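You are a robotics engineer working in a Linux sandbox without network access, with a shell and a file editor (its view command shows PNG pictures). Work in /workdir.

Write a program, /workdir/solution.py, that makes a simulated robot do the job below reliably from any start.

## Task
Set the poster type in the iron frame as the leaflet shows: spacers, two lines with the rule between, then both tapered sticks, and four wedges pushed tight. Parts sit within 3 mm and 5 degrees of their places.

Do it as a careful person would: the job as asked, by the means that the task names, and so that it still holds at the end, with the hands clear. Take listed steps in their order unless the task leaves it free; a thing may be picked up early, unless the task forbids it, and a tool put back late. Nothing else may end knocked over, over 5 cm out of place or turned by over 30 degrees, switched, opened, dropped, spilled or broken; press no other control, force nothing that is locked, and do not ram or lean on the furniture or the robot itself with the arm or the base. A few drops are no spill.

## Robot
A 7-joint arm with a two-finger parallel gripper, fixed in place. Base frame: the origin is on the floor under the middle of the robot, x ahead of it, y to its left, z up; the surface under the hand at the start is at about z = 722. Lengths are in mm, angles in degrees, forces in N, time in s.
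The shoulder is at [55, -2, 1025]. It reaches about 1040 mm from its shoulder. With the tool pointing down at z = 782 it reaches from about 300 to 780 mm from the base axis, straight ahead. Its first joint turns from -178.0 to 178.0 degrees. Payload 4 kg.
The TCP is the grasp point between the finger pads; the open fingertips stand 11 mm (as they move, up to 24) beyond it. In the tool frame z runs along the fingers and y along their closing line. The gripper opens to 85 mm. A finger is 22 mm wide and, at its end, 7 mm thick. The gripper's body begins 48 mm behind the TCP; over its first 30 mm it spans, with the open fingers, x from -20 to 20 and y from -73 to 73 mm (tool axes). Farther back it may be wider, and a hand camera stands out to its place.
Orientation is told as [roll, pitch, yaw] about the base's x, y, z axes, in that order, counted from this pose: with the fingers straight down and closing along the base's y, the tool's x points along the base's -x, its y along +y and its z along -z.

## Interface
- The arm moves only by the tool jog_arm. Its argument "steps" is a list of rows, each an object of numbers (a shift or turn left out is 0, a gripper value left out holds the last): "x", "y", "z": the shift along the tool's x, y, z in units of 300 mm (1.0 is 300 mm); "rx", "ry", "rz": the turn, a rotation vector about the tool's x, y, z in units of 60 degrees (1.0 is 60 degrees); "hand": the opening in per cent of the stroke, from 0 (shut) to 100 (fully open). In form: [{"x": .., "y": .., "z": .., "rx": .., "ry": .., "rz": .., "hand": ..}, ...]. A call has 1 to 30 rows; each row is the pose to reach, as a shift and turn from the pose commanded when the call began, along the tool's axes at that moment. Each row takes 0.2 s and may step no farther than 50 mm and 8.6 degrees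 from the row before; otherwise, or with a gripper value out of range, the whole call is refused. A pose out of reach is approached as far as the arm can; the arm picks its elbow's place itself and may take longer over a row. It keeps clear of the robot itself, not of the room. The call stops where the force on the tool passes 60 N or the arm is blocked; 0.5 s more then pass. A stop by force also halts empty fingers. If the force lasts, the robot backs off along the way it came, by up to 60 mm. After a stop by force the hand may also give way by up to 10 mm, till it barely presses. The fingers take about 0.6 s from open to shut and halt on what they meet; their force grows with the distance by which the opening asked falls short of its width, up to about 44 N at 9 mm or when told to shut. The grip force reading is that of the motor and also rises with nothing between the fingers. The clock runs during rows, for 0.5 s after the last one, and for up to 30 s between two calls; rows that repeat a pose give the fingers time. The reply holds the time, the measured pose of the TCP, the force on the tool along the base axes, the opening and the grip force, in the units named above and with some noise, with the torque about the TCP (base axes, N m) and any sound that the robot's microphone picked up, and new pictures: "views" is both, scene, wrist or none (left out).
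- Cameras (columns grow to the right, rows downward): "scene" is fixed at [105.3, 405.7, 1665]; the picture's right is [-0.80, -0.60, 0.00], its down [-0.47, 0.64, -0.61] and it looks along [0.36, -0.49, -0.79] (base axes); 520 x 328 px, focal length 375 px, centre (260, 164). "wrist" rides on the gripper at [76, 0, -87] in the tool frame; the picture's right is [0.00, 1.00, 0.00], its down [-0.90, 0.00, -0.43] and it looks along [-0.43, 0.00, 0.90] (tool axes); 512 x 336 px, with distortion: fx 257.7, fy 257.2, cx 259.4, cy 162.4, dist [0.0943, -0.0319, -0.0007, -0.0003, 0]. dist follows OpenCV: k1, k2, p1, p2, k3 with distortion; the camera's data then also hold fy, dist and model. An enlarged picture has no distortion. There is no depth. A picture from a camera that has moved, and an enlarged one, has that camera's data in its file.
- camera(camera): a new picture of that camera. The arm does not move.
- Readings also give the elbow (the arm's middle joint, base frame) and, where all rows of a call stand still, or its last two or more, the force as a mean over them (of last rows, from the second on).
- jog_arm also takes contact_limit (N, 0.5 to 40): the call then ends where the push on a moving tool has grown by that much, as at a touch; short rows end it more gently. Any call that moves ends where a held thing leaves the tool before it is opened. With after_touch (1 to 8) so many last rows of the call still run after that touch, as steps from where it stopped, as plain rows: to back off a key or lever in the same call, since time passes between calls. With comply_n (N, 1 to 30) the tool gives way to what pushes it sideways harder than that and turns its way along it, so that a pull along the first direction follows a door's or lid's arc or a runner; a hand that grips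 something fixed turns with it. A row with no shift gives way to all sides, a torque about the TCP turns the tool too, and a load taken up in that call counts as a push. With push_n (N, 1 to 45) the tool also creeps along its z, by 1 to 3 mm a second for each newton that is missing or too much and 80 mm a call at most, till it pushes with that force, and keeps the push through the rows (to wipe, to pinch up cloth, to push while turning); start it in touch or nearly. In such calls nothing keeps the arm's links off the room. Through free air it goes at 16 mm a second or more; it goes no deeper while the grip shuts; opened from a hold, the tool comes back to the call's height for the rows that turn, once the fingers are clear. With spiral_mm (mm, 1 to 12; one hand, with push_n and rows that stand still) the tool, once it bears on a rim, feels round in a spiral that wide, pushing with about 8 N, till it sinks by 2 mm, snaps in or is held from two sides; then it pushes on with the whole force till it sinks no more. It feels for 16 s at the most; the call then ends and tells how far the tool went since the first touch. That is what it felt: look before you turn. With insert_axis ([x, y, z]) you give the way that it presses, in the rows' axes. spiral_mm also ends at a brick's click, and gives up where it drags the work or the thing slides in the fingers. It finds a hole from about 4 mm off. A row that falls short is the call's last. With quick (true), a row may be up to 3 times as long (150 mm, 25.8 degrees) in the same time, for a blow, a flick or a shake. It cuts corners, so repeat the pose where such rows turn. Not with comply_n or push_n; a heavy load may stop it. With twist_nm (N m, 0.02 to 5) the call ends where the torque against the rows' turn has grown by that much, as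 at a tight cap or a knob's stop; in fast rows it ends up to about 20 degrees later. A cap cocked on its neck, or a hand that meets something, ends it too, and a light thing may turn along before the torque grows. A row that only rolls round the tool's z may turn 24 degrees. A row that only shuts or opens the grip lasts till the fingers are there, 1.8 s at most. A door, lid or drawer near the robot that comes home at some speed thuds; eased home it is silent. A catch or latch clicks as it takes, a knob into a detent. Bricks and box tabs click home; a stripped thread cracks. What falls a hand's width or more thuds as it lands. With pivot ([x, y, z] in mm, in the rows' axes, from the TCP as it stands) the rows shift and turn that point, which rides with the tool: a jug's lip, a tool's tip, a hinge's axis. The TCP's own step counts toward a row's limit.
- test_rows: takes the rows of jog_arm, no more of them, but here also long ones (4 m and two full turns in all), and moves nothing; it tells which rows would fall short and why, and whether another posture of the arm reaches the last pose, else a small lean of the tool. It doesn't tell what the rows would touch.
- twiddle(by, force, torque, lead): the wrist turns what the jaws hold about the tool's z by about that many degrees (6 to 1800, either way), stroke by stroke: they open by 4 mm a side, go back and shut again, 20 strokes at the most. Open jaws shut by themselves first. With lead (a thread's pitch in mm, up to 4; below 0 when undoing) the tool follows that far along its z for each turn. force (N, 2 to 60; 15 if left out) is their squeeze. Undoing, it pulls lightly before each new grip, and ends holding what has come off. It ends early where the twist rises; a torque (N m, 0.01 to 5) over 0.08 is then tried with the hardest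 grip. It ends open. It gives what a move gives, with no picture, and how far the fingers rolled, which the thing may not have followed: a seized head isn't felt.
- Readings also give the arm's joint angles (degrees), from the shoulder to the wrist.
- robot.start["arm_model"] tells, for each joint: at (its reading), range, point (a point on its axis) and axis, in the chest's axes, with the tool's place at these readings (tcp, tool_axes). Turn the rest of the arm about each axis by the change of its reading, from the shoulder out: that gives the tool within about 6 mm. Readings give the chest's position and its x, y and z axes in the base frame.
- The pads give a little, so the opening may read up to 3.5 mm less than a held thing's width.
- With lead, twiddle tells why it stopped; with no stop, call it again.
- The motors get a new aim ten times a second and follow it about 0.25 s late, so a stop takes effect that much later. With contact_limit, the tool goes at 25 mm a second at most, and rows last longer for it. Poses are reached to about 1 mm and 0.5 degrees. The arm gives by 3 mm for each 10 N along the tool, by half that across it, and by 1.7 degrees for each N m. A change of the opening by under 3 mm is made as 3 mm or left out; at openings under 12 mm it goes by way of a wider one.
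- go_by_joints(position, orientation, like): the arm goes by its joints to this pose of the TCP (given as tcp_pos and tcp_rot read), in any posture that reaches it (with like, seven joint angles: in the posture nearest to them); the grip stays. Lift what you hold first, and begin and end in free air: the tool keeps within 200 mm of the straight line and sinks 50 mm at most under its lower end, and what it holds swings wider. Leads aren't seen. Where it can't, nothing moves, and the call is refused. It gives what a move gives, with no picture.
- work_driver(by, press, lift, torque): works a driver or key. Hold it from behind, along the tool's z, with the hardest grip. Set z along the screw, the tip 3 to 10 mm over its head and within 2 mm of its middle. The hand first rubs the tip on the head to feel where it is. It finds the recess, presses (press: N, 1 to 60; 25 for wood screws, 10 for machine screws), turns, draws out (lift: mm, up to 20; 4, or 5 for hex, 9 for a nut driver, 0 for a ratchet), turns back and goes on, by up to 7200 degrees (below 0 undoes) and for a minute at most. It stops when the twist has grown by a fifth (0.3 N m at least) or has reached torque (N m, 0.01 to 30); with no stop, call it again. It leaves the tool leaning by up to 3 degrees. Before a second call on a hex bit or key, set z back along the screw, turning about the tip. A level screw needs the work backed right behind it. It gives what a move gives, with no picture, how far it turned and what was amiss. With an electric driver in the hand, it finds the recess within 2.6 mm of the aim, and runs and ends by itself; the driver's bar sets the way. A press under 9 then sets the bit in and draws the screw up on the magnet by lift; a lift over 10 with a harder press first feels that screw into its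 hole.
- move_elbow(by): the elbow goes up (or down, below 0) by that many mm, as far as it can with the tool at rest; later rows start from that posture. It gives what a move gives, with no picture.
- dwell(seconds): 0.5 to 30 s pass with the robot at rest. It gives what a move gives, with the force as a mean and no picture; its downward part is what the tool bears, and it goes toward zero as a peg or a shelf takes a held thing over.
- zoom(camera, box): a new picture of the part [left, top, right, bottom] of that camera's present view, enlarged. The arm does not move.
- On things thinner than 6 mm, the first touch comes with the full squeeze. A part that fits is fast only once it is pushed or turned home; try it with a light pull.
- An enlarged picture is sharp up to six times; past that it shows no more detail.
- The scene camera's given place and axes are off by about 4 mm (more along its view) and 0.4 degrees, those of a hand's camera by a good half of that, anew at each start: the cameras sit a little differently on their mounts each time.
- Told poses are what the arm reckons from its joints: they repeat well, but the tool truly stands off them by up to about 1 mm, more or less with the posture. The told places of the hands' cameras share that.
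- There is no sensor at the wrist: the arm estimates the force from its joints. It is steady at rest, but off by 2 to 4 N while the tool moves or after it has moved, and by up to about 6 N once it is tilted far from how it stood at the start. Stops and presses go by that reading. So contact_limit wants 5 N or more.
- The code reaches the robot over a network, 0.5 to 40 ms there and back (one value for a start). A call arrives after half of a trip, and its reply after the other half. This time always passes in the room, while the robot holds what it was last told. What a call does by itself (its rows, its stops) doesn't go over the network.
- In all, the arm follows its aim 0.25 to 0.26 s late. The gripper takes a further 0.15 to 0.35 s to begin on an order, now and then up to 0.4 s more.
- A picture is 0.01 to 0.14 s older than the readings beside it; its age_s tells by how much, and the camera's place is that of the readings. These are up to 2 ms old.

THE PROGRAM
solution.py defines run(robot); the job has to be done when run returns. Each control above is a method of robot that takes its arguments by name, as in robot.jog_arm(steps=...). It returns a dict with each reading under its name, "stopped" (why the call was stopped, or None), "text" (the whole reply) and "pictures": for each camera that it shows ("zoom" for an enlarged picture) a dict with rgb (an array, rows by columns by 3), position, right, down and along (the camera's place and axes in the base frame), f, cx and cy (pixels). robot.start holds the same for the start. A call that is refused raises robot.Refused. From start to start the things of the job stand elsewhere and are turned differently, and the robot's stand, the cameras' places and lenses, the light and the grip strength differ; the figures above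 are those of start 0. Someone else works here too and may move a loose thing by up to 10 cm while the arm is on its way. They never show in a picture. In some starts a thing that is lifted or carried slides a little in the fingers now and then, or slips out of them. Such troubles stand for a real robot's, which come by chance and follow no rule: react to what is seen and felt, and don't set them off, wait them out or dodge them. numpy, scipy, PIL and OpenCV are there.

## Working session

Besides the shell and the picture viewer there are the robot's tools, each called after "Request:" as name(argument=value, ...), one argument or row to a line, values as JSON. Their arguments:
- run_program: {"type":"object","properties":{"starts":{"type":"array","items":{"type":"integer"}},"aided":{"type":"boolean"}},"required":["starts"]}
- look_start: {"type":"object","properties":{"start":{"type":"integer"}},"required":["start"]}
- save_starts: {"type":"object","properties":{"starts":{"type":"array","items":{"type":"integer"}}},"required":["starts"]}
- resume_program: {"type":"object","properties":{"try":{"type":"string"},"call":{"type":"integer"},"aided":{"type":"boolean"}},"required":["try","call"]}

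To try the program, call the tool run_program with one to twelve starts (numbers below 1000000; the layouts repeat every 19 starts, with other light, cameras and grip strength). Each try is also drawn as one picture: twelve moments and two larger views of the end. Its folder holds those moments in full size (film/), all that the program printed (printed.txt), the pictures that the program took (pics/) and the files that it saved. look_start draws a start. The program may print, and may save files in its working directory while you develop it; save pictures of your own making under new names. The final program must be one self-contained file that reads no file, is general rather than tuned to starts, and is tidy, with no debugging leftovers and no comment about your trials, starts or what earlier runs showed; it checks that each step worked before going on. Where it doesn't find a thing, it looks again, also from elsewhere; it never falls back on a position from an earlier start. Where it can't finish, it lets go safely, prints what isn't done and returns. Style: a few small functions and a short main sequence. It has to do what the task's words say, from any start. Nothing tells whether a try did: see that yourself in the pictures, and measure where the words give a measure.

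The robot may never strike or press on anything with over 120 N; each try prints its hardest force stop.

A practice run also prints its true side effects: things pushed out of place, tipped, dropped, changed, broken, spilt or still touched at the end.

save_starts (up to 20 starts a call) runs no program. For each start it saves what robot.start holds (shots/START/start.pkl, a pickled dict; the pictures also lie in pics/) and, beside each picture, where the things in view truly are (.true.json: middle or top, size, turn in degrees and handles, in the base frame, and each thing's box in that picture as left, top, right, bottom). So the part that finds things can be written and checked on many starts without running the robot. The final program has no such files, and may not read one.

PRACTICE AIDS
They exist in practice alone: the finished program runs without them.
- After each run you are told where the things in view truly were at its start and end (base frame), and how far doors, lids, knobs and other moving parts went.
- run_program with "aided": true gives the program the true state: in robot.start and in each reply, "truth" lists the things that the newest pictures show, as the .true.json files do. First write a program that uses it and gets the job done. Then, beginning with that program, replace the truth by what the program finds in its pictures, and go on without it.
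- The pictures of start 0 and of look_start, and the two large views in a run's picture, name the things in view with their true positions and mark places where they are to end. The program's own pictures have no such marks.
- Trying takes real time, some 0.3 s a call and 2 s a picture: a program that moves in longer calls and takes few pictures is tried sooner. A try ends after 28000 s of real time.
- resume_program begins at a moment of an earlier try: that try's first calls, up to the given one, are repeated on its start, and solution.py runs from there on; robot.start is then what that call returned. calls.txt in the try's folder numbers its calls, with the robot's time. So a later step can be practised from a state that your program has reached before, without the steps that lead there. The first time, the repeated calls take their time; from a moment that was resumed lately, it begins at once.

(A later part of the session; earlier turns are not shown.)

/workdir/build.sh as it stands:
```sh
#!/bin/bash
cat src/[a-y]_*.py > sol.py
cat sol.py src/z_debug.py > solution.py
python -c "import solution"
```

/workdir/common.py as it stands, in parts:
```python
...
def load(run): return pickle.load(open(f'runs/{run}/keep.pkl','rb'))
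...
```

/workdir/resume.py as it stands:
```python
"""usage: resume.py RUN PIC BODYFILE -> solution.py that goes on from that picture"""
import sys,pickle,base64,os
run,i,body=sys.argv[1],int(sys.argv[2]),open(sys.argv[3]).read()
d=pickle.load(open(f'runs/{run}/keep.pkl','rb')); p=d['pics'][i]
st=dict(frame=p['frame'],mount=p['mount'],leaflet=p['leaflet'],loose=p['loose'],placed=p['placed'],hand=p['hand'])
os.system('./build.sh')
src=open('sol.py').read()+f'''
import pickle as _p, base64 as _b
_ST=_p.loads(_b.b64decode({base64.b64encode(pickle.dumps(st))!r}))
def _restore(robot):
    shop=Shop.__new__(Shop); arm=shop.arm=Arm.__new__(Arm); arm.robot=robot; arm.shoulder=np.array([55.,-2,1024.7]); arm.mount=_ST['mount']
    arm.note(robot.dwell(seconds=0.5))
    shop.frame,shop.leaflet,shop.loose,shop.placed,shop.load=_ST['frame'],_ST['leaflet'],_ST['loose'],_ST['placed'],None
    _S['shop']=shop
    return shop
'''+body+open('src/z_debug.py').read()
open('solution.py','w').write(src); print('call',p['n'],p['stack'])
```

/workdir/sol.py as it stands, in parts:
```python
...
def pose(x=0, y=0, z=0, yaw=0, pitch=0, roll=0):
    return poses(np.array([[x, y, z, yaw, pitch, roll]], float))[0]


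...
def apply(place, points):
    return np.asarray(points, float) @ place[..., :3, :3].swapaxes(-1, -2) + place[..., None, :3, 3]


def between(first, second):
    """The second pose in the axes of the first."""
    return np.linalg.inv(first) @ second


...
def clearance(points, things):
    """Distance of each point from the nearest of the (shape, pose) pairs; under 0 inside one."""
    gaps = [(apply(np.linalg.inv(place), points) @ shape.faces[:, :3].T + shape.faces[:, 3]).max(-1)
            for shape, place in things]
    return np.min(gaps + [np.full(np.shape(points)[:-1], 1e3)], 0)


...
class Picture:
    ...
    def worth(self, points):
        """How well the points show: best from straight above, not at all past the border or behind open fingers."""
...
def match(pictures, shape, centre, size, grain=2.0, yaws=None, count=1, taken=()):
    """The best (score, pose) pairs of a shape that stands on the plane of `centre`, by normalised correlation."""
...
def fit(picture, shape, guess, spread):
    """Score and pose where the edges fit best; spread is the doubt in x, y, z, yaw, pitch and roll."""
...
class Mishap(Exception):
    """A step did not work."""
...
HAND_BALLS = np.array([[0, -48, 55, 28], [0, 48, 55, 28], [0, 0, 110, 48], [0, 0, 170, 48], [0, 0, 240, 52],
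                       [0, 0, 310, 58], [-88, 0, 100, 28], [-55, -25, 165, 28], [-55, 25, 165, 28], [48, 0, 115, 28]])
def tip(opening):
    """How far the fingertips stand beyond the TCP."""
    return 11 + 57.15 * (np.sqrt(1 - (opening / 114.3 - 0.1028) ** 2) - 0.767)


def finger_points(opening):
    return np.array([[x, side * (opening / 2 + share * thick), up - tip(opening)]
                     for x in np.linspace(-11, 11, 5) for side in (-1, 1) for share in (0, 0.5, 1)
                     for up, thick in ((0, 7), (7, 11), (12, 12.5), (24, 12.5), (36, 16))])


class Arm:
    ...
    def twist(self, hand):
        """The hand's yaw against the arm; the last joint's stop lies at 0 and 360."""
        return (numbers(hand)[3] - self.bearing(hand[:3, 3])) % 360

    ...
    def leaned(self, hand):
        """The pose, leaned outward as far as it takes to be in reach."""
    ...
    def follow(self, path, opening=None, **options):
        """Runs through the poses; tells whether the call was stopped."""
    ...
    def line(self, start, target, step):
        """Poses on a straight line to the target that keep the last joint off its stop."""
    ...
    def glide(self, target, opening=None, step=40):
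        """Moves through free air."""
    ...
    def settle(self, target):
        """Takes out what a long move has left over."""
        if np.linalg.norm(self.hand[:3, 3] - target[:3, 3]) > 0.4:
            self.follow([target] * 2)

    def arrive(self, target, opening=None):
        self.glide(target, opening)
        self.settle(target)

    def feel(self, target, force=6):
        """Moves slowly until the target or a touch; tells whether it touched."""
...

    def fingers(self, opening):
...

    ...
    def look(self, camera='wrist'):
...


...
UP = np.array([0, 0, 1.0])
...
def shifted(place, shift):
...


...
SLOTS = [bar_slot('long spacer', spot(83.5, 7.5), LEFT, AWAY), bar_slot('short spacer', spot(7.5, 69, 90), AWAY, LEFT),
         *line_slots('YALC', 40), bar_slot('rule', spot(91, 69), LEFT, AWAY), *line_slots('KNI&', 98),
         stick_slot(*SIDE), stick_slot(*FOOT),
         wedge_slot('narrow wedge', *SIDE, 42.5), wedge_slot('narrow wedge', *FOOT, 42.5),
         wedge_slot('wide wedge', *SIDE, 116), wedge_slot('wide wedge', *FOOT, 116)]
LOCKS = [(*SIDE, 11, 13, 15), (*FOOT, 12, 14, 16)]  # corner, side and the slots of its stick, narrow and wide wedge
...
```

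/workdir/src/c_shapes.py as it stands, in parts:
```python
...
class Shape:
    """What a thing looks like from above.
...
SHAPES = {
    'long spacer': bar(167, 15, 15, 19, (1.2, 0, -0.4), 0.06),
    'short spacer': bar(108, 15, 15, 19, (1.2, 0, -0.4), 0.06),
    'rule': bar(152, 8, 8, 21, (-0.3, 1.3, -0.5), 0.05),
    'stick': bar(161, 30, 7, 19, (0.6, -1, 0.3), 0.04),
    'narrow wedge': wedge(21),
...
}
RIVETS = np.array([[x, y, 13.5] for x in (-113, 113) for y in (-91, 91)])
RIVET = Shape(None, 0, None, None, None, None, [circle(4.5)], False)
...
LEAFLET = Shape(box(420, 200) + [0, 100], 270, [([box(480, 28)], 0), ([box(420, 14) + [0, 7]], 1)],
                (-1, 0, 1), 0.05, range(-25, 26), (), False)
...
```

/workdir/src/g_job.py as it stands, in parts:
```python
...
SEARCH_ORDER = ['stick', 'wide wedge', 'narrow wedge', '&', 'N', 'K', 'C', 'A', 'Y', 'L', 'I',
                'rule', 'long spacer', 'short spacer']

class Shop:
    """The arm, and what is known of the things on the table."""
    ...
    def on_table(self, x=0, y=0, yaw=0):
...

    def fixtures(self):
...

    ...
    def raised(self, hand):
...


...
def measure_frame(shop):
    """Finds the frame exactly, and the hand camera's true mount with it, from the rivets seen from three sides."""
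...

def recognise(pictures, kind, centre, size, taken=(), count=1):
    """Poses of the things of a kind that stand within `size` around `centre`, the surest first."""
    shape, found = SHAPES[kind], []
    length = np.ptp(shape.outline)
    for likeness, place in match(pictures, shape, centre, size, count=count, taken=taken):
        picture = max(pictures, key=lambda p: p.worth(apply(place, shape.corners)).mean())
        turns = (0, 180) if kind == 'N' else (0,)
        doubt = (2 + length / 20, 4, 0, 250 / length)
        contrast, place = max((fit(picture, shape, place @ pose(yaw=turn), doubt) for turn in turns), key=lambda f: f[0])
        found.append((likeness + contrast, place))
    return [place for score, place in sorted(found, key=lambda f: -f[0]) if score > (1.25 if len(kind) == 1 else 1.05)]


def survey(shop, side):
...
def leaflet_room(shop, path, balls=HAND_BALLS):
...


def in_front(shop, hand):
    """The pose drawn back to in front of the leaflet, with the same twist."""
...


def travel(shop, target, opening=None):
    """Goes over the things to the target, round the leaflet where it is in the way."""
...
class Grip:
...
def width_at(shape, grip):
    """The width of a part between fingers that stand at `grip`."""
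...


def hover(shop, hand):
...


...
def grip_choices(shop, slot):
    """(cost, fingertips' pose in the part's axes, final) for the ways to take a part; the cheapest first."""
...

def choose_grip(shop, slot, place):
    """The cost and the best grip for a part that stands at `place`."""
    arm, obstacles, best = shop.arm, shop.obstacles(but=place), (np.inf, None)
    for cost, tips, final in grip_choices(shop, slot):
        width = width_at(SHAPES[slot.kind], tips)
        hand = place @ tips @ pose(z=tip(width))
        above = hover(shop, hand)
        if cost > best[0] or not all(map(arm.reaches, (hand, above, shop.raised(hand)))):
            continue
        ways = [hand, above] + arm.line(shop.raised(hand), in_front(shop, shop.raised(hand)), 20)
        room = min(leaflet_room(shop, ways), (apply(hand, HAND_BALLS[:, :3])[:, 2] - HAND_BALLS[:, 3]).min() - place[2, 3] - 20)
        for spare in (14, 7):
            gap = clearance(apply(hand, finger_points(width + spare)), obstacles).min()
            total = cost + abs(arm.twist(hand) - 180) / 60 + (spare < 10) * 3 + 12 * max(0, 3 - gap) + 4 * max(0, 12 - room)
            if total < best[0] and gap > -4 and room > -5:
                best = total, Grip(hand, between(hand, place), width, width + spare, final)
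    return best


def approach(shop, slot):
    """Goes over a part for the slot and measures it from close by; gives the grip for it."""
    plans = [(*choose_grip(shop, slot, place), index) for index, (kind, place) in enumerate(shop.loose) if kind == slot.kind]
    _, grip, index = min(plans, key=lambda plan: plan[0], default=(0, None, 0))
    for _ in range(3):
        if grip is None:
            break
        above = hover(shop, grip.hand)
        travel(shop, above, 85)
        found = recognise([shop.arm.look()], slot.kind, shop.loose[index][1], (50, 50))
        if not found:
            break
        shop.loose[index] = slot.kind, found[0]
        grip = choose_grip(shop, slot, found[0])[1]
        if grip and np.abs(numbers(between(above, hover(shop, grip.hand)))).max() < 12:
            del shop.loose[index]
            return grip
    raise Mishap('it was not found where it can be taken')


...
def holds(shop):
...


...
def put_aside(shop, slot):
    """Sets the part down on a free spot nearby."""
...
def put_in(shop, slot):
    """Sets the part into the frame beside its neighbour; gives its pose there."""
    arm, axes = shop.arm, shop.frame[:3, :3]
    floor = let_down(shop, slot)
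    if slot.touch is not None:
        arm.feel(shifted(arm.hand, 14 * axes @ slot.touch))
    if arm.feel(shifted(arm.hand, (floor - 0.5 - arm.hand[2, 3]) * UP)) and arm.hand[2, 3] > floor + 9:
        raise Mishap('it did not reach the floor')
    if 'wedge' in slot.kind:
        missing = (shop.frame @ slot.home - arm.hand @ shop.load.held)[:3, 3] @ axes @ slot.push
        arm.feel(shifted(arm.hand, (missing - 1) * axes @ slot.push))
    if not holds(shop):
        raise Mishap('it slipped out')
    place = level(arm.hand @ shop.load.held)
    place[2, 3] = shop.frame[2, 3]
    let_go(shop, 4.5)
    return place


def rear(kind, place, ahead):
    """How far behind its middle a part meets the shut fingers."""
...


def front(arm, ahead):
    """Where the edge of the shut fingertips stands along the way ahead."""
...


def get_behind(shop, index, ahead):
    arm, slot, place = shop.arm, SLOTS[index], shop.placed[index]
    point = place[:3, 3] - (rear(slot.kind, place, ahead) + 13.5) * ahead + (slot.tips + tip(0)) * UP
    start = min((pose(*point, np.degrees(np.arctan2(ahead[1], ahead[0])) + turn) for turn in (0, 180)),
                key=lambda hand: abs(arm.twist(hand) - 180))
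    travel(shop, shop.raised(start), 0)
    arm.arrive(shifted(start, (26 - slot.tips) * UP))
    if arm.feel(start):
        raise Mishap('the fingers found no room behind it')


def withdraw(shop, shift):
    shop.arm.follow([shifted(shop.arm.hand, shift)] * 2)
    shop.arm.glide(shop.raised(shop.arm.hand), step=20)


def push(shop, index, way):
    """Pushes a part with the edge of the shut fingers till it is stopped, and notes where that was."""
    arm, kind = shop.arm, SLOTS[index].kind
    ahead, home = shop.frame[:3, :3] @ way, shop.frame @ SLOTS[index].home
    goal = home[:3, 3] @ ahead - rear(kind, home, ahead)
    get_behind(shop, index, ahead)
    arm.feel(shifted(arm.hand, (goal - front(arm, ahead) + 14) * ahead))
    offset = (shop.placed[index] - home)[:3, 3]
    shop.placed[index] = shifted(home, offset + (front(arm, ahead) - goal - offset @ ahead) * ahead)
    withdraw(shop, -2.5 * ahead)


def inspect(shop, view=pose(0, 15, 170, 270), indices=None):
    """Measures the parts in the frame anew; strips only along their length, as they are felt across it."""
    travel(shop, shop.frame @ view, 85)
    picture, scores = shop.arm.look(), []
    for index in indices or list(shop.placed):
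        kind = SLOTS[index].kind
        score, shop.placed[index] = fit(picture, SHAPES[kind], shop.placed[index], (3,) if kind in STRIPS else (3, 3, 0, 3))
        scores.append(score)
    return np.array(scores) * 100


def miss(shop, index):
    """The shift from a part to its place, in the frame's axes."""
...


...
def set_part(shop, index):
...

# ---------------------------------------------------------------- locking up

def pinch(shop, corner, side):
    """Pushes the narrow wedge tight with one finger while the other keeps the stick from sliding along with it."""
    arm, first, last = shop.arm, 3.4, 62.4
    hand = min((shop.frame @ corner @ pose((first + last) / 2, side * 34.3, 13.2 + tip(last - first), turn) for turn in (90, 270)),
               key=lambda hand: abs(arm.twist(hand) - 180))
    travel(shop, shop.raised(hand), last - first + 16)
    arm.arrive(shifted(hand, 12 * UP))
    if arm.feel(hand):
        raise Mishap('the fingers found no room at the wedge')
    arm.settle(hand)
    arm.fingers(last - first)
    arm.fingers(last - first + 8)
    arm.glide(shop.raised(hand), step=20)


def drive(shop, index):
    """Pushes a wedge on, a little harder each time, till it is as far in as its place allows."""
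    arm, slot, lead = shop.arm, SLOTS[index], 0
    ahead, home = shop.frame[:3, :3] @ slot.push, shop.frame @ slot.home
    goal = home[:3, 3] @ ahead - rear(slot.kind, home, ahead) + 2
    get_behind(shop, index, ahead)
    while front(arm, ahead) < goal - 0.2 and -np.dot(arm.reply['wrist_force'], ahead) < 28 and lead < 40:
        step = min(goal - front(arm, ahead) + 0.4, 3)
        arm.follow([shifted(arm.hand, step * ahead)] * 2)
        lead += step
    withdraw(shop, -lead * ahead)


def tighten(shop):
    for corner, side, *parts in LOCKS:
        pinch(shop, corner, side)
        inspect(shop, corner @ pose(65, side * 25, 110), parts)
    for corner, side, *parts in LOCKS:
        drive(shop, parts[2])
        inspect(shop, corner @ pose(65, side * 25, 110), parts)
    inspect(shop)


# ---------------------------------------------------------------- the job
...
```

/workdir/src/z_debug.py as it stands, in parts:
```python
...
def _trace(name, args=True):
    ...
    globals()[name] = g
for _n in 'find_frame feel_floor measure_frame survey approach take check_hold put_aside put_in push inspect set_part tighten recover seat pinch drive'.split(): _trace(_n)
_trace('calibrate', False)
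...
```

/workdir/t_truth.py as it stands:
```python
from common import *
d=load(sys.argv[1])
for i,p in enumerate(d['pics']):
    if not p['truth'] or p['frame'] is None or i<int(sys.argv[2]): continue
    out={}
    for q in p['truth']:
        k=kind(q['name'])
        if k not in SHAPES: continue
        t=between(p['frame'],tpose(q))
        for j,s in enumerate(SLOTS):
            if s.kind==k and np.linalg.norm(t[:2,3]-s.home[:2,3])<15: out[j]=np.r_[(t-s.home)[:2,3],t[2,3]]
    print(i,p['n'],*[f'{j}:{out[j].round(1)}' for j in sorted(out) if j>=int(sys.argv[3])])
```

View /workdir/v/a.png

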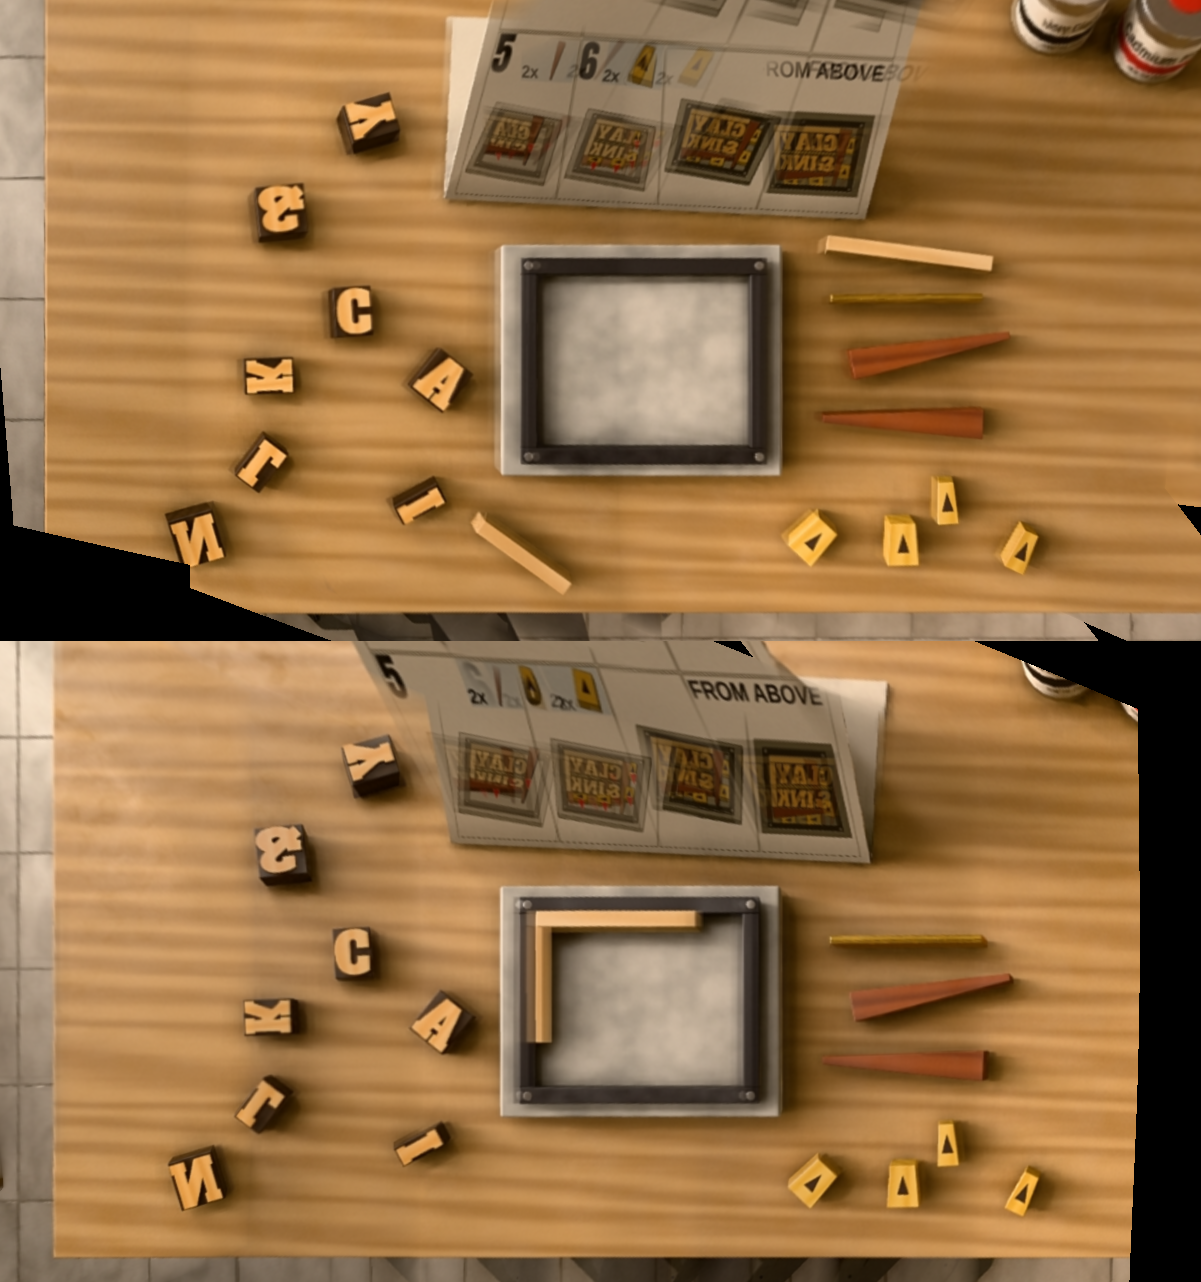

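```bash
cd /workdir && cp -r src src_v2 && python - <<'EOF'
import re
s=open('src/g_job.py').read()
def sub(a,b,cnt=1):
    global s
    assert s.count(a)>=1,a
    s=s.replace(a,b,cnt)
def func(name,new):
    global s
    m=re.search(r'^def '+name+r'\(.*?(?=^\S)',s[s.index('def '+name+'('):].replace('def '+name,'def '+name,1)+'\n#',re.S|re.M)
    i=s.index('def '+name+'(')
    m=re.compile(r'\n\n\n(?=\S)').search(s,i)
    j=m.start() if m else len(s)
    s=s[:i]+new.strip('\n')+s[j:] if new.strip() else s[:i]+s[j+3:]
sub("'rule', 'long spacer', 'short spacer']","'long spacer', 'rule', 'short spacer']")
func('recognise','''
def recognise(pictures, kind, centre, size, taken=(), count=1):
    """(score, pose) of the things of a kind that seem to stand within `size` around `centre`."""
    shape, found = SHAPES[kind], []
    length = np.ptp(shape.outline)
    for likeness, place in match(pictures, shape, centre, size, count=count, taken=taken):
        picture = max(pictures, key=lambda p: p.worth(apply(place, shape.corners)).mean())
        turns = (0, 180) if kind == 'N' else (0,)
        doubt = (2 + length / 20, 4, 0, 250 / length)
        contrast, place = max((fit(picture, shape, place @ pose(yaw=turn), doubt) for turn in turns), key=lambda f: f[0])
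        found.append((likeness + contrast, place))
    return [(score, place) for score, place in found if score > (1.2 if len(kind) == 1 else 0.9)]
''')
func('survey','''
def sweep(shop, side):
    """Pictures of the whole table, looking toward the right (side 0) or the left (side 1)."""
    arm, pictures = shop.arm, []
    for x in np.linspace(-470, 370, 7)[::1 - 2 * side]:
        arm.glide(arm.leaned(shop.frame @ pose(x, 20 - 50 * side, 250, 180 * side)), 85)
        pictures.append(arm.look())
    return pictures


def survey(shop):
    """Finds all that is not yet placed. The table is seen from two sides, as things may glare from one."""
    sweeps = sweep(shop, 0), sweep(shop, 1)
    score, leaflet = match(sweeps[0] + sweeps[1], LEAFLET, shop.on_table(0, 200), (400, 160))[0]
    if score > 0.6:
        shop.leaflet = leaflet
    if shop.leaflet is None:
        raise Mishap('the leaflet was not found')
    wanted = [slot.kind for index, slot in enumerate(SLOTS) if index not in shop.placed]
    shop.loose, taken = [], shop.fixtures()
    for kind in sorted(set(wanted), key=SEARCH_ORDER.index):
        found = [sighting for pictures in sweeps
                 for sighting in recognise(pictures, kind, shop.on_table(-40, 40), (1140, 600), taken, wanted.count(kind) + 1)]
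        for _, place in sorted(found, key=lambda f: -f[0]):
            if kind in wanted and clearance(place[None, :3, 3], taken) > 6:
                wanted.remove(kind)
                shop.loose.append((kind, place))
                taken.append((SHAPES[kind], place))
''')
func('choose_grip','''
def choose_grip(shop, slot, place):
    """The cost and the best grip for a part that stands at `place`."""
    arm, obstacles, best = shop.arm, shop.obstacles(but=place), (np.inf, None)
    for cost, tips, final in grip_choices(shop, slot):
        width = width_at(SHAPES[slot.kind], tips)
        centred = place @ tips @ pose(z=tip(width))
        if cost > best[0] or not all(map(arm.reaches, (centred, hover(shop, centred), shop.raised(centred)))):
            continue
        for extra, spare, aside in ((0, 14, 0), (3, 7, 0), (12, 32, -13), (12, 32, 13)):
            hand = centred @ pose(0, aside)
            ways = [hand, hover(shop, hand)] + arm.line(shop.raised(hand), in_front(shop, shop.raised(hand)), 20)
            room = min(leaflet_room(shop, ways), (apply(hand, HAND_BALLS[:, :3])[:, 2] - HAND_BALLS[:, 3]).min() - place[2, 3] - 20)
            gap = clearance(apply(hand, finger_points(width + spare)), obstacles).min()
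            total = cost + extra + abs(arm.twist(hand) - 180) / 60 + 12 * max(0, 3 - gap) + 4 * max(0, 12 - room)
            if total < best[0] and gap > -4 and room > -5:
                best = total, Grip(hand, between(centred, place), width, width + spare, final)
    return best
''')
sub('''        shop.loose[index] = slot.kind, found[0]
        grip = choose_grip(shop, slot, found[0])[1]''','''        shop.loose[index] = slot.kind, found[0][1]
        grip = choose_grip(shop, slot, found[0][1])[1]''')
sub('''        arm.feel(shifted(arm.hand, (missing - 1) * axes @ slot.push))''','''        arm.feel(shifted(arm.hand, missing * axes @ (slot.push - 0.17 * slot.touch)))''')
func('get_behind','''
def reach_down(shop, tips, width, opening):
    """Lowers the fingers so that their tips stand at a pose once they are shut to `width`."""
    arm = shop.arm
    hand = min((tips @ pose(0, 0, tip(width), turn) for turn in (0, 180)), key=lambda hand: abs(arm.twist(hand) - 180))
    travel(shop, shop.raised(hand), opening)
    arm.arrive(shifted(hand, (shop.frame[2, 3] + 26 - tips[2, 3]) * UP))
    if arm.feel(hand):
        raise Mishap('the fingers found no room')
    arm.settle(hand)
''')
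func('withdraw','')
func('push','''
def push(shop, index, way):
    """Pushes a part with the edge of the shut fingers till it is stopped, and notes where that was."""
    arm, slot, place = shop.arm, SLOTS[index], shop.placed[index]
    ahead, home = shop.frame[:3, :3] @ way, shop.frame @ slot.home
    goal = home[:3, 3] @ ahead - rear(slot.kind, home, ahead)
    start = place[:3, 3] - (rear(slot.kind, place, ahead) + 13.5) * ahead + slot.tips * UP
    reach_down(shop, pose(*start, np.degrees(np.arctan2(ahead[1], ahead[0]))), 0, 0)
    arm.feel(shifted(arm.hand, (goal - front(arm, ahead) + 14) * ahead))
    offset = (place - home)[:3, 3]
    shop.placed[index] = shifted(home, offset + (front(arm, ahead) - goal - offset @ ahead) * ahead)
    arm.follow([shifted(arm.hand, -2.5 * ahead)] * 2)
    arm.glide(shop.raised(arm.hand), step=20)
''')
i=s.index('# ---------------------------------------------------------------- locking up')
s=s[:i]+'''# ---------------------------------------------------------------- locking up

# A lock is tight where its wedges and its stick have gone against each other past the leaflet's places, where they
# only just touch. Each goes half of that way, so that all stay within their places' tolerance.
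BITE = 1.5


def bites(shop, lock):
    """How far the stick, the narrow wedge and the wide wedge have gone past their places."""
    corner, side, *parts = lock
    inspect(shop, corner @ pose(65, side * 25, 110), parts)
    picture = shop.picture
    shop.placed[parts[0]] = fit(picture, STICK_END, shop.placed[parts[0]], (4,))[1]
    return np.array([miss(shop, index) @ corner[:3, 0] for index in parts]) * [-1, 1, 1]


def pinch(shop, corner, side):
    """Pushes the narrow wedge tight with one finger while the other keeps the stick from sliding along with it."""
    arm, width = shop.arm, 62.4 - 2 * BITE
    reach_down(shop, shop.frame @ corner @ pose(33.2, side * 34.3, 13.2, 90), width, width + 16)
    for opening in width - np.arange(0, 16, 3.2):
        arm.fingers(opening)
        if arm.width < width + 0.7:
            break
    arm.fingers(width + 9)
    arm.glide(shop.raised(arm.hand), step=20)


def drive(shop, index):
    """Takes a wedge by its ends and pushes it on, a little harder each time, till it is as far in as it may go."""
    arm, slot = shop.arm, SLOTS[index]
    ahead = shop.frame[:3, :3] @ slot.push
    goal = (shop.frame @ slot.home @ slot.grip)[:3, 3] @ ahead + BITE
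    reach_down(shop, shifted(shop.frame @ slot.home, -(miss(shop, index) @ slot.push) * ahead) @ slot.grip, 42, 52)
    arm.fingers(0)
    for _ in range(10):
        missing = goal - apply(arm.hand, [[0, 0, 3 - tip(42)]])[0] @ ahead
        if abs(missing) < 0.25 or abs(np.dot(arm.reply['wrist_force'], ahead)) > 25:
            break
        arm.follow([shifted(arm.hand, np.clip(1.3 * missing, -3, 3) * ahead)] * 2)
    arm.fingers(52)
    arm.glide(shop.raised(arm.hand), step=20)


def tighten(shop, lock):
    """Works on a lock where it needs it; tells whether it was tight already."""
    corner, side, _, narrow_slot, wide_slot = lock
    stick, narrow, wide = bites(shop, lock)
    if narrow > 2.4:
        drive(shop, narrow_slot)
    elif stick + narrow < 1.8 or stick < 0.2:
        pinch(shop, corner, side)
    elif stick + wide < 1.8 or wide > 2.4:
        drive(shop, wide_slot)
    else:
        return True
    return False


def lock_up(shop):
    """Tightens the two locks in turn, as each slackens the other."""
    for _ in range(8):
        if all([tighten(shop, lock) for lock in LOCKS]):
            return
    raise Mishap('the wedges do not stay tight')


# ---------------------------------------------------------------- the job

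def recover(shop, slot):
    """Frees the hand after a mishap and looks again for what is still to be set."""
    shop.arm.glide(shop.raised(shop.arm.hand), step=20)
    if holds(shop):
        put_aside(shop, slot)
    shop.load = None
    inspect(shop)
    survey(shop)


def run(robot):
    shop = Shop(robot)
    measure_frame(shop)
    survey(shop)
    for index, slot in enumerate(SLOTS):
        for attempt in range(3):
            try:
                set_part(shop, index)
                break
            except Mishap as mishap:
                print(f'{slot.kind}: {mishap}')
                recover(shop, slot)
        else:
            return
    lock_up(shop)
    inspect(shop)
'''
sub("    picture, scores = shop.arm.look(), []","    picture, scores = shop.arm.look(), []\n    shop.picture = picture")
open('src/g_job.py','w').write(s)
c=open('src/c_shapes.py').read()
c=c.replace("RIVETS = np","STICK_END = Shape(None, 19, None, None, None, None, (), False)\nSTICK_END.edges = np.array([[-80.5, y, 19, -1, 0, 0, 1] for y in range(-11, 12, 2)], float)\nRIVETS = np",1)
open('src/c_shapes.py','w').write(c)
z=open('src/z_debug.py').read()
z=z.replace("seat pinch drive'","seat pinch drive bites lock_up'").replace("_trace(_n)","_trace(_n, _n not in ('bites','pinch'))")
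open('src/z_debug.py','w').write(z)
EOF
./build.sh; cat > body1.py <<'EOF'
def run(robot):
    shop=_restore(robot)
    for i in (13,14,15,16): set_part(shop,i)
    lock_up(shop); inspect(shop)
EOF
python - <<'EOF'
import pickle
d=pickle.load(open('/workdir/runs/013_start52/keep.pkl','rb'))
for i,p in enumerate(d['pics']):
    if 55<i<63: print(i,p['n'],p['stack'],len(p['placed']))
EOF
```

```text
56 366 ['set_part', 'seat', 'inspect'] 12
57 368 ['set_part', 'take', 'approach'] 12
58 375 ['set_part', 'put_in', 'check_hold'] 12
59 390 ['set_part', 'seat', 'inspect'] 13
60 392 ['set_part', 'take', 'approach'] 13
61 399 ['set_part', 'put_in', 'check_hold'] 13
62 409 ['set_part', 'inspect'] 14
```

```bash
cd /workdir && python resume.py 013_start52 59 body1.py
```

```text
call 390 ['set_part', 'seat', 'inspect']
```

Request:
resume_program(
  try="013_start52",
  call=390,
  aided=true,
)

```text
start 52: the program ran to its end; ended at 1098 s after 247 calls; force stops 0; side effects: none; picture: runs/016_start52/film.png
truly, at the start (base frame, mm): long spacer middle [767.0, 248.0, 731.0], turned -39.0 degrees; short spacer middle [250.0, 501.0, 731.0], turned -44.0 degrees; letter c block middle [117.0, 675.0, 734.0], turned -91.0 degrees; letter l block middle [376.0, 174.0, 734.0], turned -128.0 degrees; letter a block middle [403.0, 538.0, 734.0], turned 128.0 degrees; letter y block middle [355.0, 704.0, 734.0], turned -30.0 degrees; ampersand block middle [195.0, 612.0, 734.0], turned -142.0 degrees; letter i block middle [306.0, 804.0, 734.0], turned -19.0 degrees; letter n block middle [291.0, 291.0, 734.0], turned -68.0 degrees; letter k block middle [173.0, 420.0, 734.0], turned -137.0 degrees; brass rule middle [727.0, 220.0, 734.0], turned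 -35.0 degrees; tapered stick middle [693.0, 174.0, 731.0], turned -49.0 degrees; tapered stick middle [653.0, 107.0, 731.0], turned 141.0 degrees; wide wedge middle [515.0, 116.0, 731.0], turned 55.0 degrees; wide wedge middle [554.0, 69.0, 731.0], turned 56.0 degrees; narrow wedge middle [553.0, -10.0, 731.0], turned 55.0 degrees
truly, at the end (base frame, mm): long spacer middle [544.0, 429.0, 756.0], turned -45.0 degrees; short spacer middle [447.0, 439.0, 756.0], turned -135.0 degrees; letter c block middle [566.0, 360.0, 758.0], turned -45.0 degrees; letter l block middle [542.0, 385.0, 758.0], turned -45.0 degrees; letter a block middle [516.0, 411.0, 758.0], turned -45.0 degrees; letter y block middle [486.0, 440.0, 758.0], turned -45.0 degrees; ampersand block middle [521.0, 323.0, 758.0], turned -45.0 degrees; letter i block middle [497.0, 348.0, 758.0], turned -45.0 degrees; letter n block middle [473.0, 372.0, 758.0], turned -45.0 degrees; letter k block middle [444.0, 401.0, 758.0], turned -45.0 degrees; brass rule middle [505.0, 380.0, 758.0], turned -45.0 degrees; tapered stick middle [456.0, 340.0, 755.0], turned -41.0 degrees; tapered stick middle [554.0, 308.0, 756.0], turned -139.0 degrees; wide wedge middle [465.0, 303.0, 756.0], turned 139.0 degrees; wide wedge middle [546.0, 272.0, 756.0], turned 41.0 degrees; narrow wedge middle [601.0, 320.0, 756.0], turned 41.0 degrees
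Traceback (most recent call last):
  File "solution.py", line 1058, in run
    try: _run(_Spy(robot))
         ~~~~^^^^^^^^^^^^^
  File "solution.py", line 1001, in run
    lock_up(shop); inspect(shop)
    ~~~~~~~^^^^^^
  File "solution.py", line 1025, in g
    try: r = f(*a, **k)
             ~^^^^^^^^^
  File "solution.py", line 958, in lock_up
    raise Mishap('the wedges do not stay tight')
<run_path>.Mishap: the wedges do not stay tight

calls 247 pics 28 real 674
```

```bash
cd /workdir && cat > lk.sh <<'EOF'
awk '/> lock_up/{p=1} p' runs/$1/log.txt | sed 's/j3.*e [0-9]* //' | grep -v "pic \|inspect\|miss long\|jog_[12][0-9]\|w 8[45]\.\|> bites\| 7[0-9]\.[0-9]* .*\] F\|w 7[45]\." | cut -c1-130
EOF
bash lk.sh 016_start52 | grep -v "w 5[12]\.\|w 6[78]\." | head -120; python t_truth.py 016_start52 11 11
```

```text
> lock_up 
  > tighten  [[-115.8 -511.5 -746.3  -45.     0.     0. ],1,11,13,15]
    < bites [-2.2 -1.1 -0.5]
    > pinch
      #82 t=807 jog_3  [ 96.1  48.1  32.7 179.9   0.1   0.1] F [-0.47, -1.43, 0.11] w 61.6 4.2 
      #83 t=810 jog_3  [ 95.9  48.3  33.  179.6   0.1   0.1] F [-0.69, -1.2, 2.15] w 61.1 12.6 
      #84 t=816 jog_3  [ 95.9  48.5  33.5 179.7  -0.3   0.1] F [-0.33, -1.02, 2.71] w 59.5 18.5 
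  < tighten False
  > tighten  [[-146.9 -713.7 -746.3   45.     0.     0. ],-1,12,14,16]
    < bites [-2.2  0.7  0.5]
    > pinch
      #95 t=835 jog_3  [-70.1 -74.5  32.6 -90.3   0.4   0.1] F [-0.97, -0.59, 1.0] w 61.1 5.2 
      #96 t=837 jog_3  [-70.3 -74.3  32.9 -90.2   0.4   0. ] F [-1.16, -0.77, 2.58] w 60.1 9.0 
      #97 t=840 jog_3  [-70.1 -74.2  33.3 -90.1   0.2   0.4] F [-1.36, -0.76, 2.81] w 57.7 11.2 
  < tighten False
  > tighten  [[-115.8 -511.5 -746.3  -45.     0.     0. ],1,11,13,15]
    < bites [ 0.   1.8 -0.6]
    > pinch
      #107 t=855 jog_3  [  96.3   48.9   33.  -179.9    0.2   -0.1] F [0.01, 0.59, 0.53] w 60.8 2.3 
      #108 t=858 jog_3  [ 96.3  48.6  33.  179.7   0.    0.2] F [0.36, 0.53, 1.83] w 60.3 9.7 
      #109 t=863 jog_3  [ 96.2  48.4  33.3 179.7   0.    0.2] F [0.76, 0.39, 3.21] w 59.3 15.8 
      #110 t=865 jog_3  [  96.1   48.4   32.4 -179.8   -0.     0.2] F [-0.04, -0.31, 1.01] w 69.2 0.1 
  < tighten False
  > tighten  [[-146.9 -713.7 -746.3   45.     0.     0. ],-1,12,14,16]
    < bites [ 1.6  1.7 -0.8]
    > drive  16
      #120 t=883 jog_3  [ 14.5 -69.2  35.7 -86.4   0.3   0.1] F [-0.34, -0.89, 1.62] w 42.1 35.0 
      #121 t=884 jog_2  [ 13.5 -69.1  35.7 -86.4   0.3   0.3] F [2.6, -2.3, 1.6] w 42.1 34.4 
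      #122 t=885 jog_2  [ 12.9 -69.1  35.8 -86.4   0.3   0.4] F [3.3, -5.3, 1.7] w 42.1 34.3 
      #123 t=886 jog_2  [ 12.3 -69.2  35.9 -86.4   0.3   0.6] F [4.8, -6.0, 1.7] w 42.1 35.0 
      #124 t=887 jog_2  [ 11.8 -69.2  36.  -86.4   0.3   0.7] F [6.4, -6.7, 1.8] w 42.1 34.6 
      #125 t=888 jog_2  [ 11.5 -69.2  35.9 -86.4   0.3   0.7] F [6.0, -6.3, 1.6] w 42.1 34.7 
  < tighten False
  > tighten  [[-115.8 -511.5 -746.3  -45.     0.     0. ],1,11,13,15]
    < bites [ 0.6  1.7 -0.7]
    > drive  15
      #135 t=903 jog_3  [ 91.3 -35.9  35.2 175.9   0.1  -0.1] F [0.49, -0.88, 1.08] w 42.1 35.2 
      #136 t=904 jog_2  [ 91.7 -33.2  35.6 175.9   0.1   0. ] F [0.0, -1.6, 0.8] w 42.1 34.7 
      #137 t=905 jog_2  [ 91.7 -33.2  35.6 175.9   0.1  -0.1] F [0.4, -1.4, 0.7] w 42.1 34.9 
      #138 t=906 jog_2  [ 91.7 -33.2  35.6 175.9   0.1  -0.1] F [0.3, -1.1, 0.8] w 42.1 33.9 
      #139 t=907 jog_2  [ 91.4 -34.3  35.4 175.9   0.1  -0.1] F [1.1, -1.0, 0.5] w 42.1 34.4 
      #140 t=908 jog_2  [ 91.6 -33.3  35.2 175.9   0.1  -0.1] F [0.4, -0.6, 0.5] w 42.1 34.9 
      #141 t=909 jog_2  [ 91.6 -33.3  35.2 175.9   0.1  -0.1] F [0.3, -0.6, 0.5] w 42.1 34.8 
      #142 t=910 jog_2  [ 91.5 -34.2  35.7 175.9   0.1  -0.1] F [1.3, -1.3, 0.3] w 42.1 35.0 
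      #143 t=910 jog_2  [ 91.6 -33.6  35.3 175.9   0.1   0. ] F [0.5, -2.6, 1.0] w 42.1 34.7 
  < tighten False
  > tighten  [[-146.9 -713.7 -746.3   45.     0.     0. ],-1,12,14,16]
    < bites [0.8 1.5 1.2]
  < tighten True
  > tighten  [[-115.8 -511.5 -746.3  -45.     0.     0. ],1,11,13,15]
    < bites [0.6 1.2 1.8]
    > pinch
      #156 t=934 jog_3  [  96.4   48.4   32.3 -180.    -0.2    0.2] F [0.39, -0.95, 0.21] w 60.8 2.4 
      #157 t=935 jog_3  [ 96.2  48.4  32.6 179.8  -0.2   0.3] F [0.11, -1.14, 0.1] w 60.3 12.7 
      #158 t=941 jog_3  [ 96.2  48.3  33.2 179.3  -0.3   0.4] F [-0.56, 0.78, 0.37] w 59.3 15.1 
      #159 t=943 jog_3  [  96.1   47.9   32.5 -180.     0.     0.1] F [-0.56, -0.59, 0.24] w 69.2 0.0 
  < tighten False
  > tighten  [[-146.9 -713.7 -746.3   45.     0.     0. ],-1,12,14,16]
    < bites [0.5 1.4 1.3]
    > drive  16
      #169 t=961 jog_3  [ 12.2 -70.1  35.4 -86.1   0.    0.3] F [1.36, -2.22, 0.07] w 42.1 34.6 
      #170 t=962 jog_2  [ 12.1 -70.1  35.4 -86.1   0.1   0.4] F [2.8, -2.7, -0.5] w 42.1 34.5 
      #171 t=963 jog_2  [ 11.9 -70.1  35.4 -86.1   0.    0.5] F [2.9, -3.7, -0.3] w 42.1 34.8 
      #172 t=964 jog_2  [ 11.8 -70.1  35.4 -86.1   0.    0.5] F [2.8, -3.5, -0.6] w 42.1 35.0 
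      #173 t=965 jog_2  [ 11.5 -70.1  35.4 -86.1   0.    0.5] F [2.7, -4.6, -0.4] w 42.1 34.7 
  < tighten False
  > tighten  [[-115.8 -511.5 -746.3  -45.     0.     0. ],1,11,13,15]
    < bites [0.9 1.4 1.8]
  < tighten True
  > tighten  [[-146.9 -713.7 -746.3   45.     0.     0. ],-1,12,14,16]
    < bites [-0.2  1.6  2. ]
    > pinch
      #185 t=984 jog_3  [-70.4 -74.1  32.3 -90.   -0.3   0.1] F [-1.31, -0.52, -0.42] w 60.3 1.8 
      #186 t=986 jog_3  [-70.4 -74.1  32.4 -89.7   0.1   0.2] F [-2.5, 0.81, -0.69] w 60.3 9.2 
      #187 t=992 jog_3  [-70.5 -73.9  33.  -89.8   0.2   0.2] F [-2.11, 0.96, -0.22] w 58.8 14.9 
  < tighten False
  > tighten  [[-115.8 -511.5 -746.3  -45.     0.     0. ],1,11,13,15]
    < bites [0.3 1.1 1.9]
    > pinch
      #197 t=1007 jog_3  [  96.3   47.9   32.4 -179.7   -0.5   -0.2] F [1.58, -0.31, -0.1] w 61.1 2.8 
      #198 t=1008 jog_3  [  95.9   48.    32.9 -179.9   -0.4    0. ] F [1.58, 0.0, 0.27] w 60.8 13.5 
      #199 t=1014 jog_3  [ 95.5  48.1  33.3 179.7  -0.1   0. ] F [0.64, 0.13, 2.24] w 58.8 17.0 
  < tighten False
  > tighten  [[-146.9 -713.7 -746.3   45.     0.     0. ],-1,12,14,16]
    < bites [0.  1.9 2.1]
    > pinch
      #210 t=1034 jog_3  [-70.2 -74.6  31.4 -89.7  -0.1   0.1] F [0.4, -0.62, 0.04] w 60.1 2.0 
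      #211 t=1035 jog_3  [-70.1 -74.6  31.7 -89.7  -0.2   0.2] F [0.74, -0.51, -0.51] w 60.1 9.3 
      #212 t=1041 jog_3  [-70.6 -74.7  32.3 -89.6  -0.2   0.3] F [0.38, 0.08, 1.2] w 58.0 14.5 
      #213 t=1043 jog_3  [-70.  -75.1  32.1 -90.    0.    0. ] F [0.6, -0.11, 0.58] w 69.2 0.2 
  < tighten False
  > tighten  [[-115.8 -511.5 -746.3  -45.     0.     0. ],1,11,13,15]
    < bites [1.2 1.  1.5]
  < tighten True
  > tighten  [[-146.9 -713.7 -746.3   45.     0.     0. ],-1,12,14,16]
    < bites [1.3 2.7 1.4]
    > drive  14
      #224 t=1060 jog_3  [-62.7 -80.2  35.5 -85.8  -0.2  -0.2] F [-0.43, -1.49, 0.34] w 42.1 34.9 
      #225 t=1061 jog_2  [-62.6 -80.4  35.5 -85.8  -0.2  -0.4] F [-2.6, -0.2, 0.3] w 42.1 34.4 
      #226 t=1062 jog_2  [-62.4 -80.3  35.5 -85.8  -0.2  -0.6] F [-4.6, 2.1, 0.4] w 42.1 35.0 
      #227 t=1063 jog_2  [-62.1 -80.3  35.5 -85.8  -0.2  -0.7] F [-4.6, 3.8, 0.4] w 42.1 34.9 
      #228 t=1064 jog_2  [-61.9 -80.4  35.5 -85.8  -0.2  -0.7] F [-6.2, 3.0, 0.6] w 42.1 35.0 
      #229 t=1064 jog_2  [-61.8 -80.3  35.4 -85.8  -0.2  -0.8] F [-6.2, 4.5, 0.2] w 42.1 34.9 
      #230 t=1065 jog_2  [-61.5 -80.3  35.4 -85.8  -0.2  -0.8] F [-6.3, 4.5, 0.4] w 42.1 34.3 
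  < tighten False
  > tighten  [[-115.8 -511.5 -746.3  -45.     0.     0. ],1,11,13,15]
    < bites [1.1 0.5 1.4]
    > pinch
      #240 t=1081 jog_3  [ 96.8  47.9  32.1 179.8   0.2   0.5] F [-0.64, -0.62, -0.35] w 60.8 2.8 
      #241 t=1082 jog_3  [ 96.8  47.7  32.4 179.7   0.1   0.2] F [-0.19, -0.59, 0.14] w 60.3 12.4 
      #242 t=1088 jog_3  [ 96.7  47.8  32.6 179.5   0.2   0.3] F [-0.09, -0.26, 2.72] w 59.3 16.3 
  < tighten False
  > tighten  [[-146.9 -713.7 -746.3   45.     0.     0. ],-1,12,14,16]
    < bites [1.1 1.2 1.5]
  < tighten True
! lock_up Mishap('the wedges do not stay tight')
11 75 11:[ 0.   1.6 -0.3] 12:[-1.8 -0.5 -0.3] 13:[-0.  -1.2 -0.3] 15:[-0.1 -1.2 -0.3] 16:[-0.4 -0.3 -0.3]
12 77 11:[ 0.   1.6 -0.3] 12:[-1.8 -0.5 -0.3] 13:[-0.  -1.2 -0.3] 15:[-0.1 -1.2 -0.3] 16:[-0.4 -0.3 -0.3]
13 89 11:[ 0.  -1.2 -0.3] 12:[-1.8 -0.5 -0.3] 13:[-0.   1.7 -0.3] 15:[-0.1 -1.2 -0.3] 16:[-0.4 -0.3 -0.3]
14 101 11:[ 0.  -1.2 -0.3] 12:[ 2.4 -0.5 -0.3] 13:[-0.   1.7 -0.3] 15:[-0.1 -1.2 -0.3] 16:[ 1.  -0.3 -0.3]
15 114 11:[ 0.  -1.2 -0.3] 12:[ 2.4 -0.5 -0.3] 13:[-0.   1.7 -0.3] 15:[-0.1 -1.2 -0.3] 16:[ 1.  -0.3 -0.3]
16 129 11:[ 0.  -1.2 -0.3] 12:[ 1.  -0.5 -0.3] 13:[-0.   1.7 -0.3] 15:[-0.1 -1.2 -0.3] 16:[-1.1 -1.  -0.3]
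17 148 11:[ 0.  -1.2 -0.3] 12:[ 1.  -0.5 -0.3] 13:[-0.   0.2 -0.3] 15:[ 0.6  0.9 -0.3] 16:[-1.1 -1.  -0.3]
18 150 11:[ 0.  -1.2 -0.3] 12:[ 1.  -0.5 -0.3] 13:[-0.   0.2 -0.3] 15:[ 0.6  0.9 -0.3] 16:[-1.1 -1.  -0.3]
19 163 11:[-0.7 -1.9 -0.3] 12:[ 1.  -0.5 -0.3] 13:[-0.   1.7 -0.3] 15:[ 0.6  0.9 -0.3] 16:[-1.1 -1.  -0.3]
20 177 11:[ 0.  -1.2 -0.3] 12:[ 1.  -0.5 -0.3] 13:[-0.   0.2 -0.3] 15:[ 0.6  0.9 -0.3] 16:[-1.8 -0.3 -0.3]
21 179 11:[ 0.  -1.2 -0.3] 12:[ 1.  -0.5 -0.3] 13:[-0.   0.2 -0.3] 15:[ 0.6  0.9 -0.3] 16:[-1.8 -0.3 -0.3]
22 191 11:[ 0.  -1.2 -0.3] 12:[ 1.  -0.5 -0.3] 13:[-0.   0.2 -0.3] 15:[ 0.6  0.9 -0.3] 16:[-1.1 -1.  -0.3]
23 204 11:[ 0.  -2.6 -0.3] 12:[ 1.  -0.5 -0.3] 13:[-0.   1.7 -0.3] 15:[ 0.6  0.9 -0.3] 16:[-1.1 -1.  -0.3]
24 216 11:[ 0.  -1.2 -0.3] 12:[ 1.  -0.5 -0.3] 13:[-0.   0.2 -0.3] 15:[ 0.6  0.9 -0.3] 16:[-1.1 -1.  -0.3]
25 218 11:[ 0.  -1.2 -0.3] 12:[ 1.  -0.5 -0.3] 13:[-0.   0.2 -0.3] 15:[ 0.6  0.9 -0.3] 16:[-1.1 -1.  -0.3]
26 234 11:[ 0.  -1.2 -0.3] 12:[ 1.7  0.2 -0.3] 13:[-0.   0.2 -0.3] 15:[ 0.6  0.9 -0.3] 16:[-1.1 -1.  -0.3]
27 247 11:[ 0.  -2.6 -0.3] 12:[ 1.  -0.5 -0.3] 13:[-0.   0.2 -0.3] 15:[ 0.6  0.9 -0.3] 16:[-1.1 -1.  -0.3]
```

```bash
cd /workdir && cat > ed.py <<'EOF'
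import re
class Src:
    def __init__(s,name): s.name='/workdir/src/'+name; s.t=open(s.name).read()
    def sub(s,a,b):
        assert s.t.count(a)==1,(s.t.count(a),a)
        s.t=s.t.replace(a,b); s.save()
    def func(s,name,new):
        i=re.search(r'^def '+name+r'\(',s.t,re.M).start()
        m=re.compile(r'\n\n\n(?=\S)').search(s.t,i); j=m.start() if m else len(s.t.rstrip('\n'))
        s.t=s.t[:i]+new.strip('\n')+s.t[j:] if new.strip() else s.t[:i]+s.t[j+3:]
        s.save()
    def save(s): open(s.name,'w').write(s.t)
EOF
python - <<'EOF'
from ed import *
g=Src('g_job.py')
g.sub('''pose(33.2, side * 34.3, 13.2, 90), width, width + 16)
    for opening in width - np.arange(0, 16, 3.2):
        arm.fingers(opening)
''','''pose(33.5, side * 34.3, 13.2, 90), width, width + 16)
    for opening in width - 3.2 * np.arange(1, 6):
        arm.follow([arm.hand], opening)
''')
g.sub('''    for _ in range(10):
        missing''','''    for gain in (1, 1.5, 2, 2, 2):
        missing''')
g.sub("abs(missing) < 0.25","abs(missing) < 0.4")
g.sub("np.clip(1.3 * missing, -3, 3)","np.clip(gain * missing, -4, 4)")
g.sub("def tighten(shop, lock):","def tighten(shop, lock, least):")
g.sub("stick + narrow < 1.8 or stick < 0.2","stick + narrow < least or stick < -0.5")
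g.sub("stick + wide < 1.8 or","stick + wide < least or")
g.sub('''    for _ in range(8):
        if all([tighten(shop, lock) for lock in LOCKS]):''','''    for least in np.linspace(2.2, 0.8, 10):
        if all([tighten(shop, lock, least) for lock in LOCKS]):''')
EOF
./build.sh
```

```text
(no output)
```

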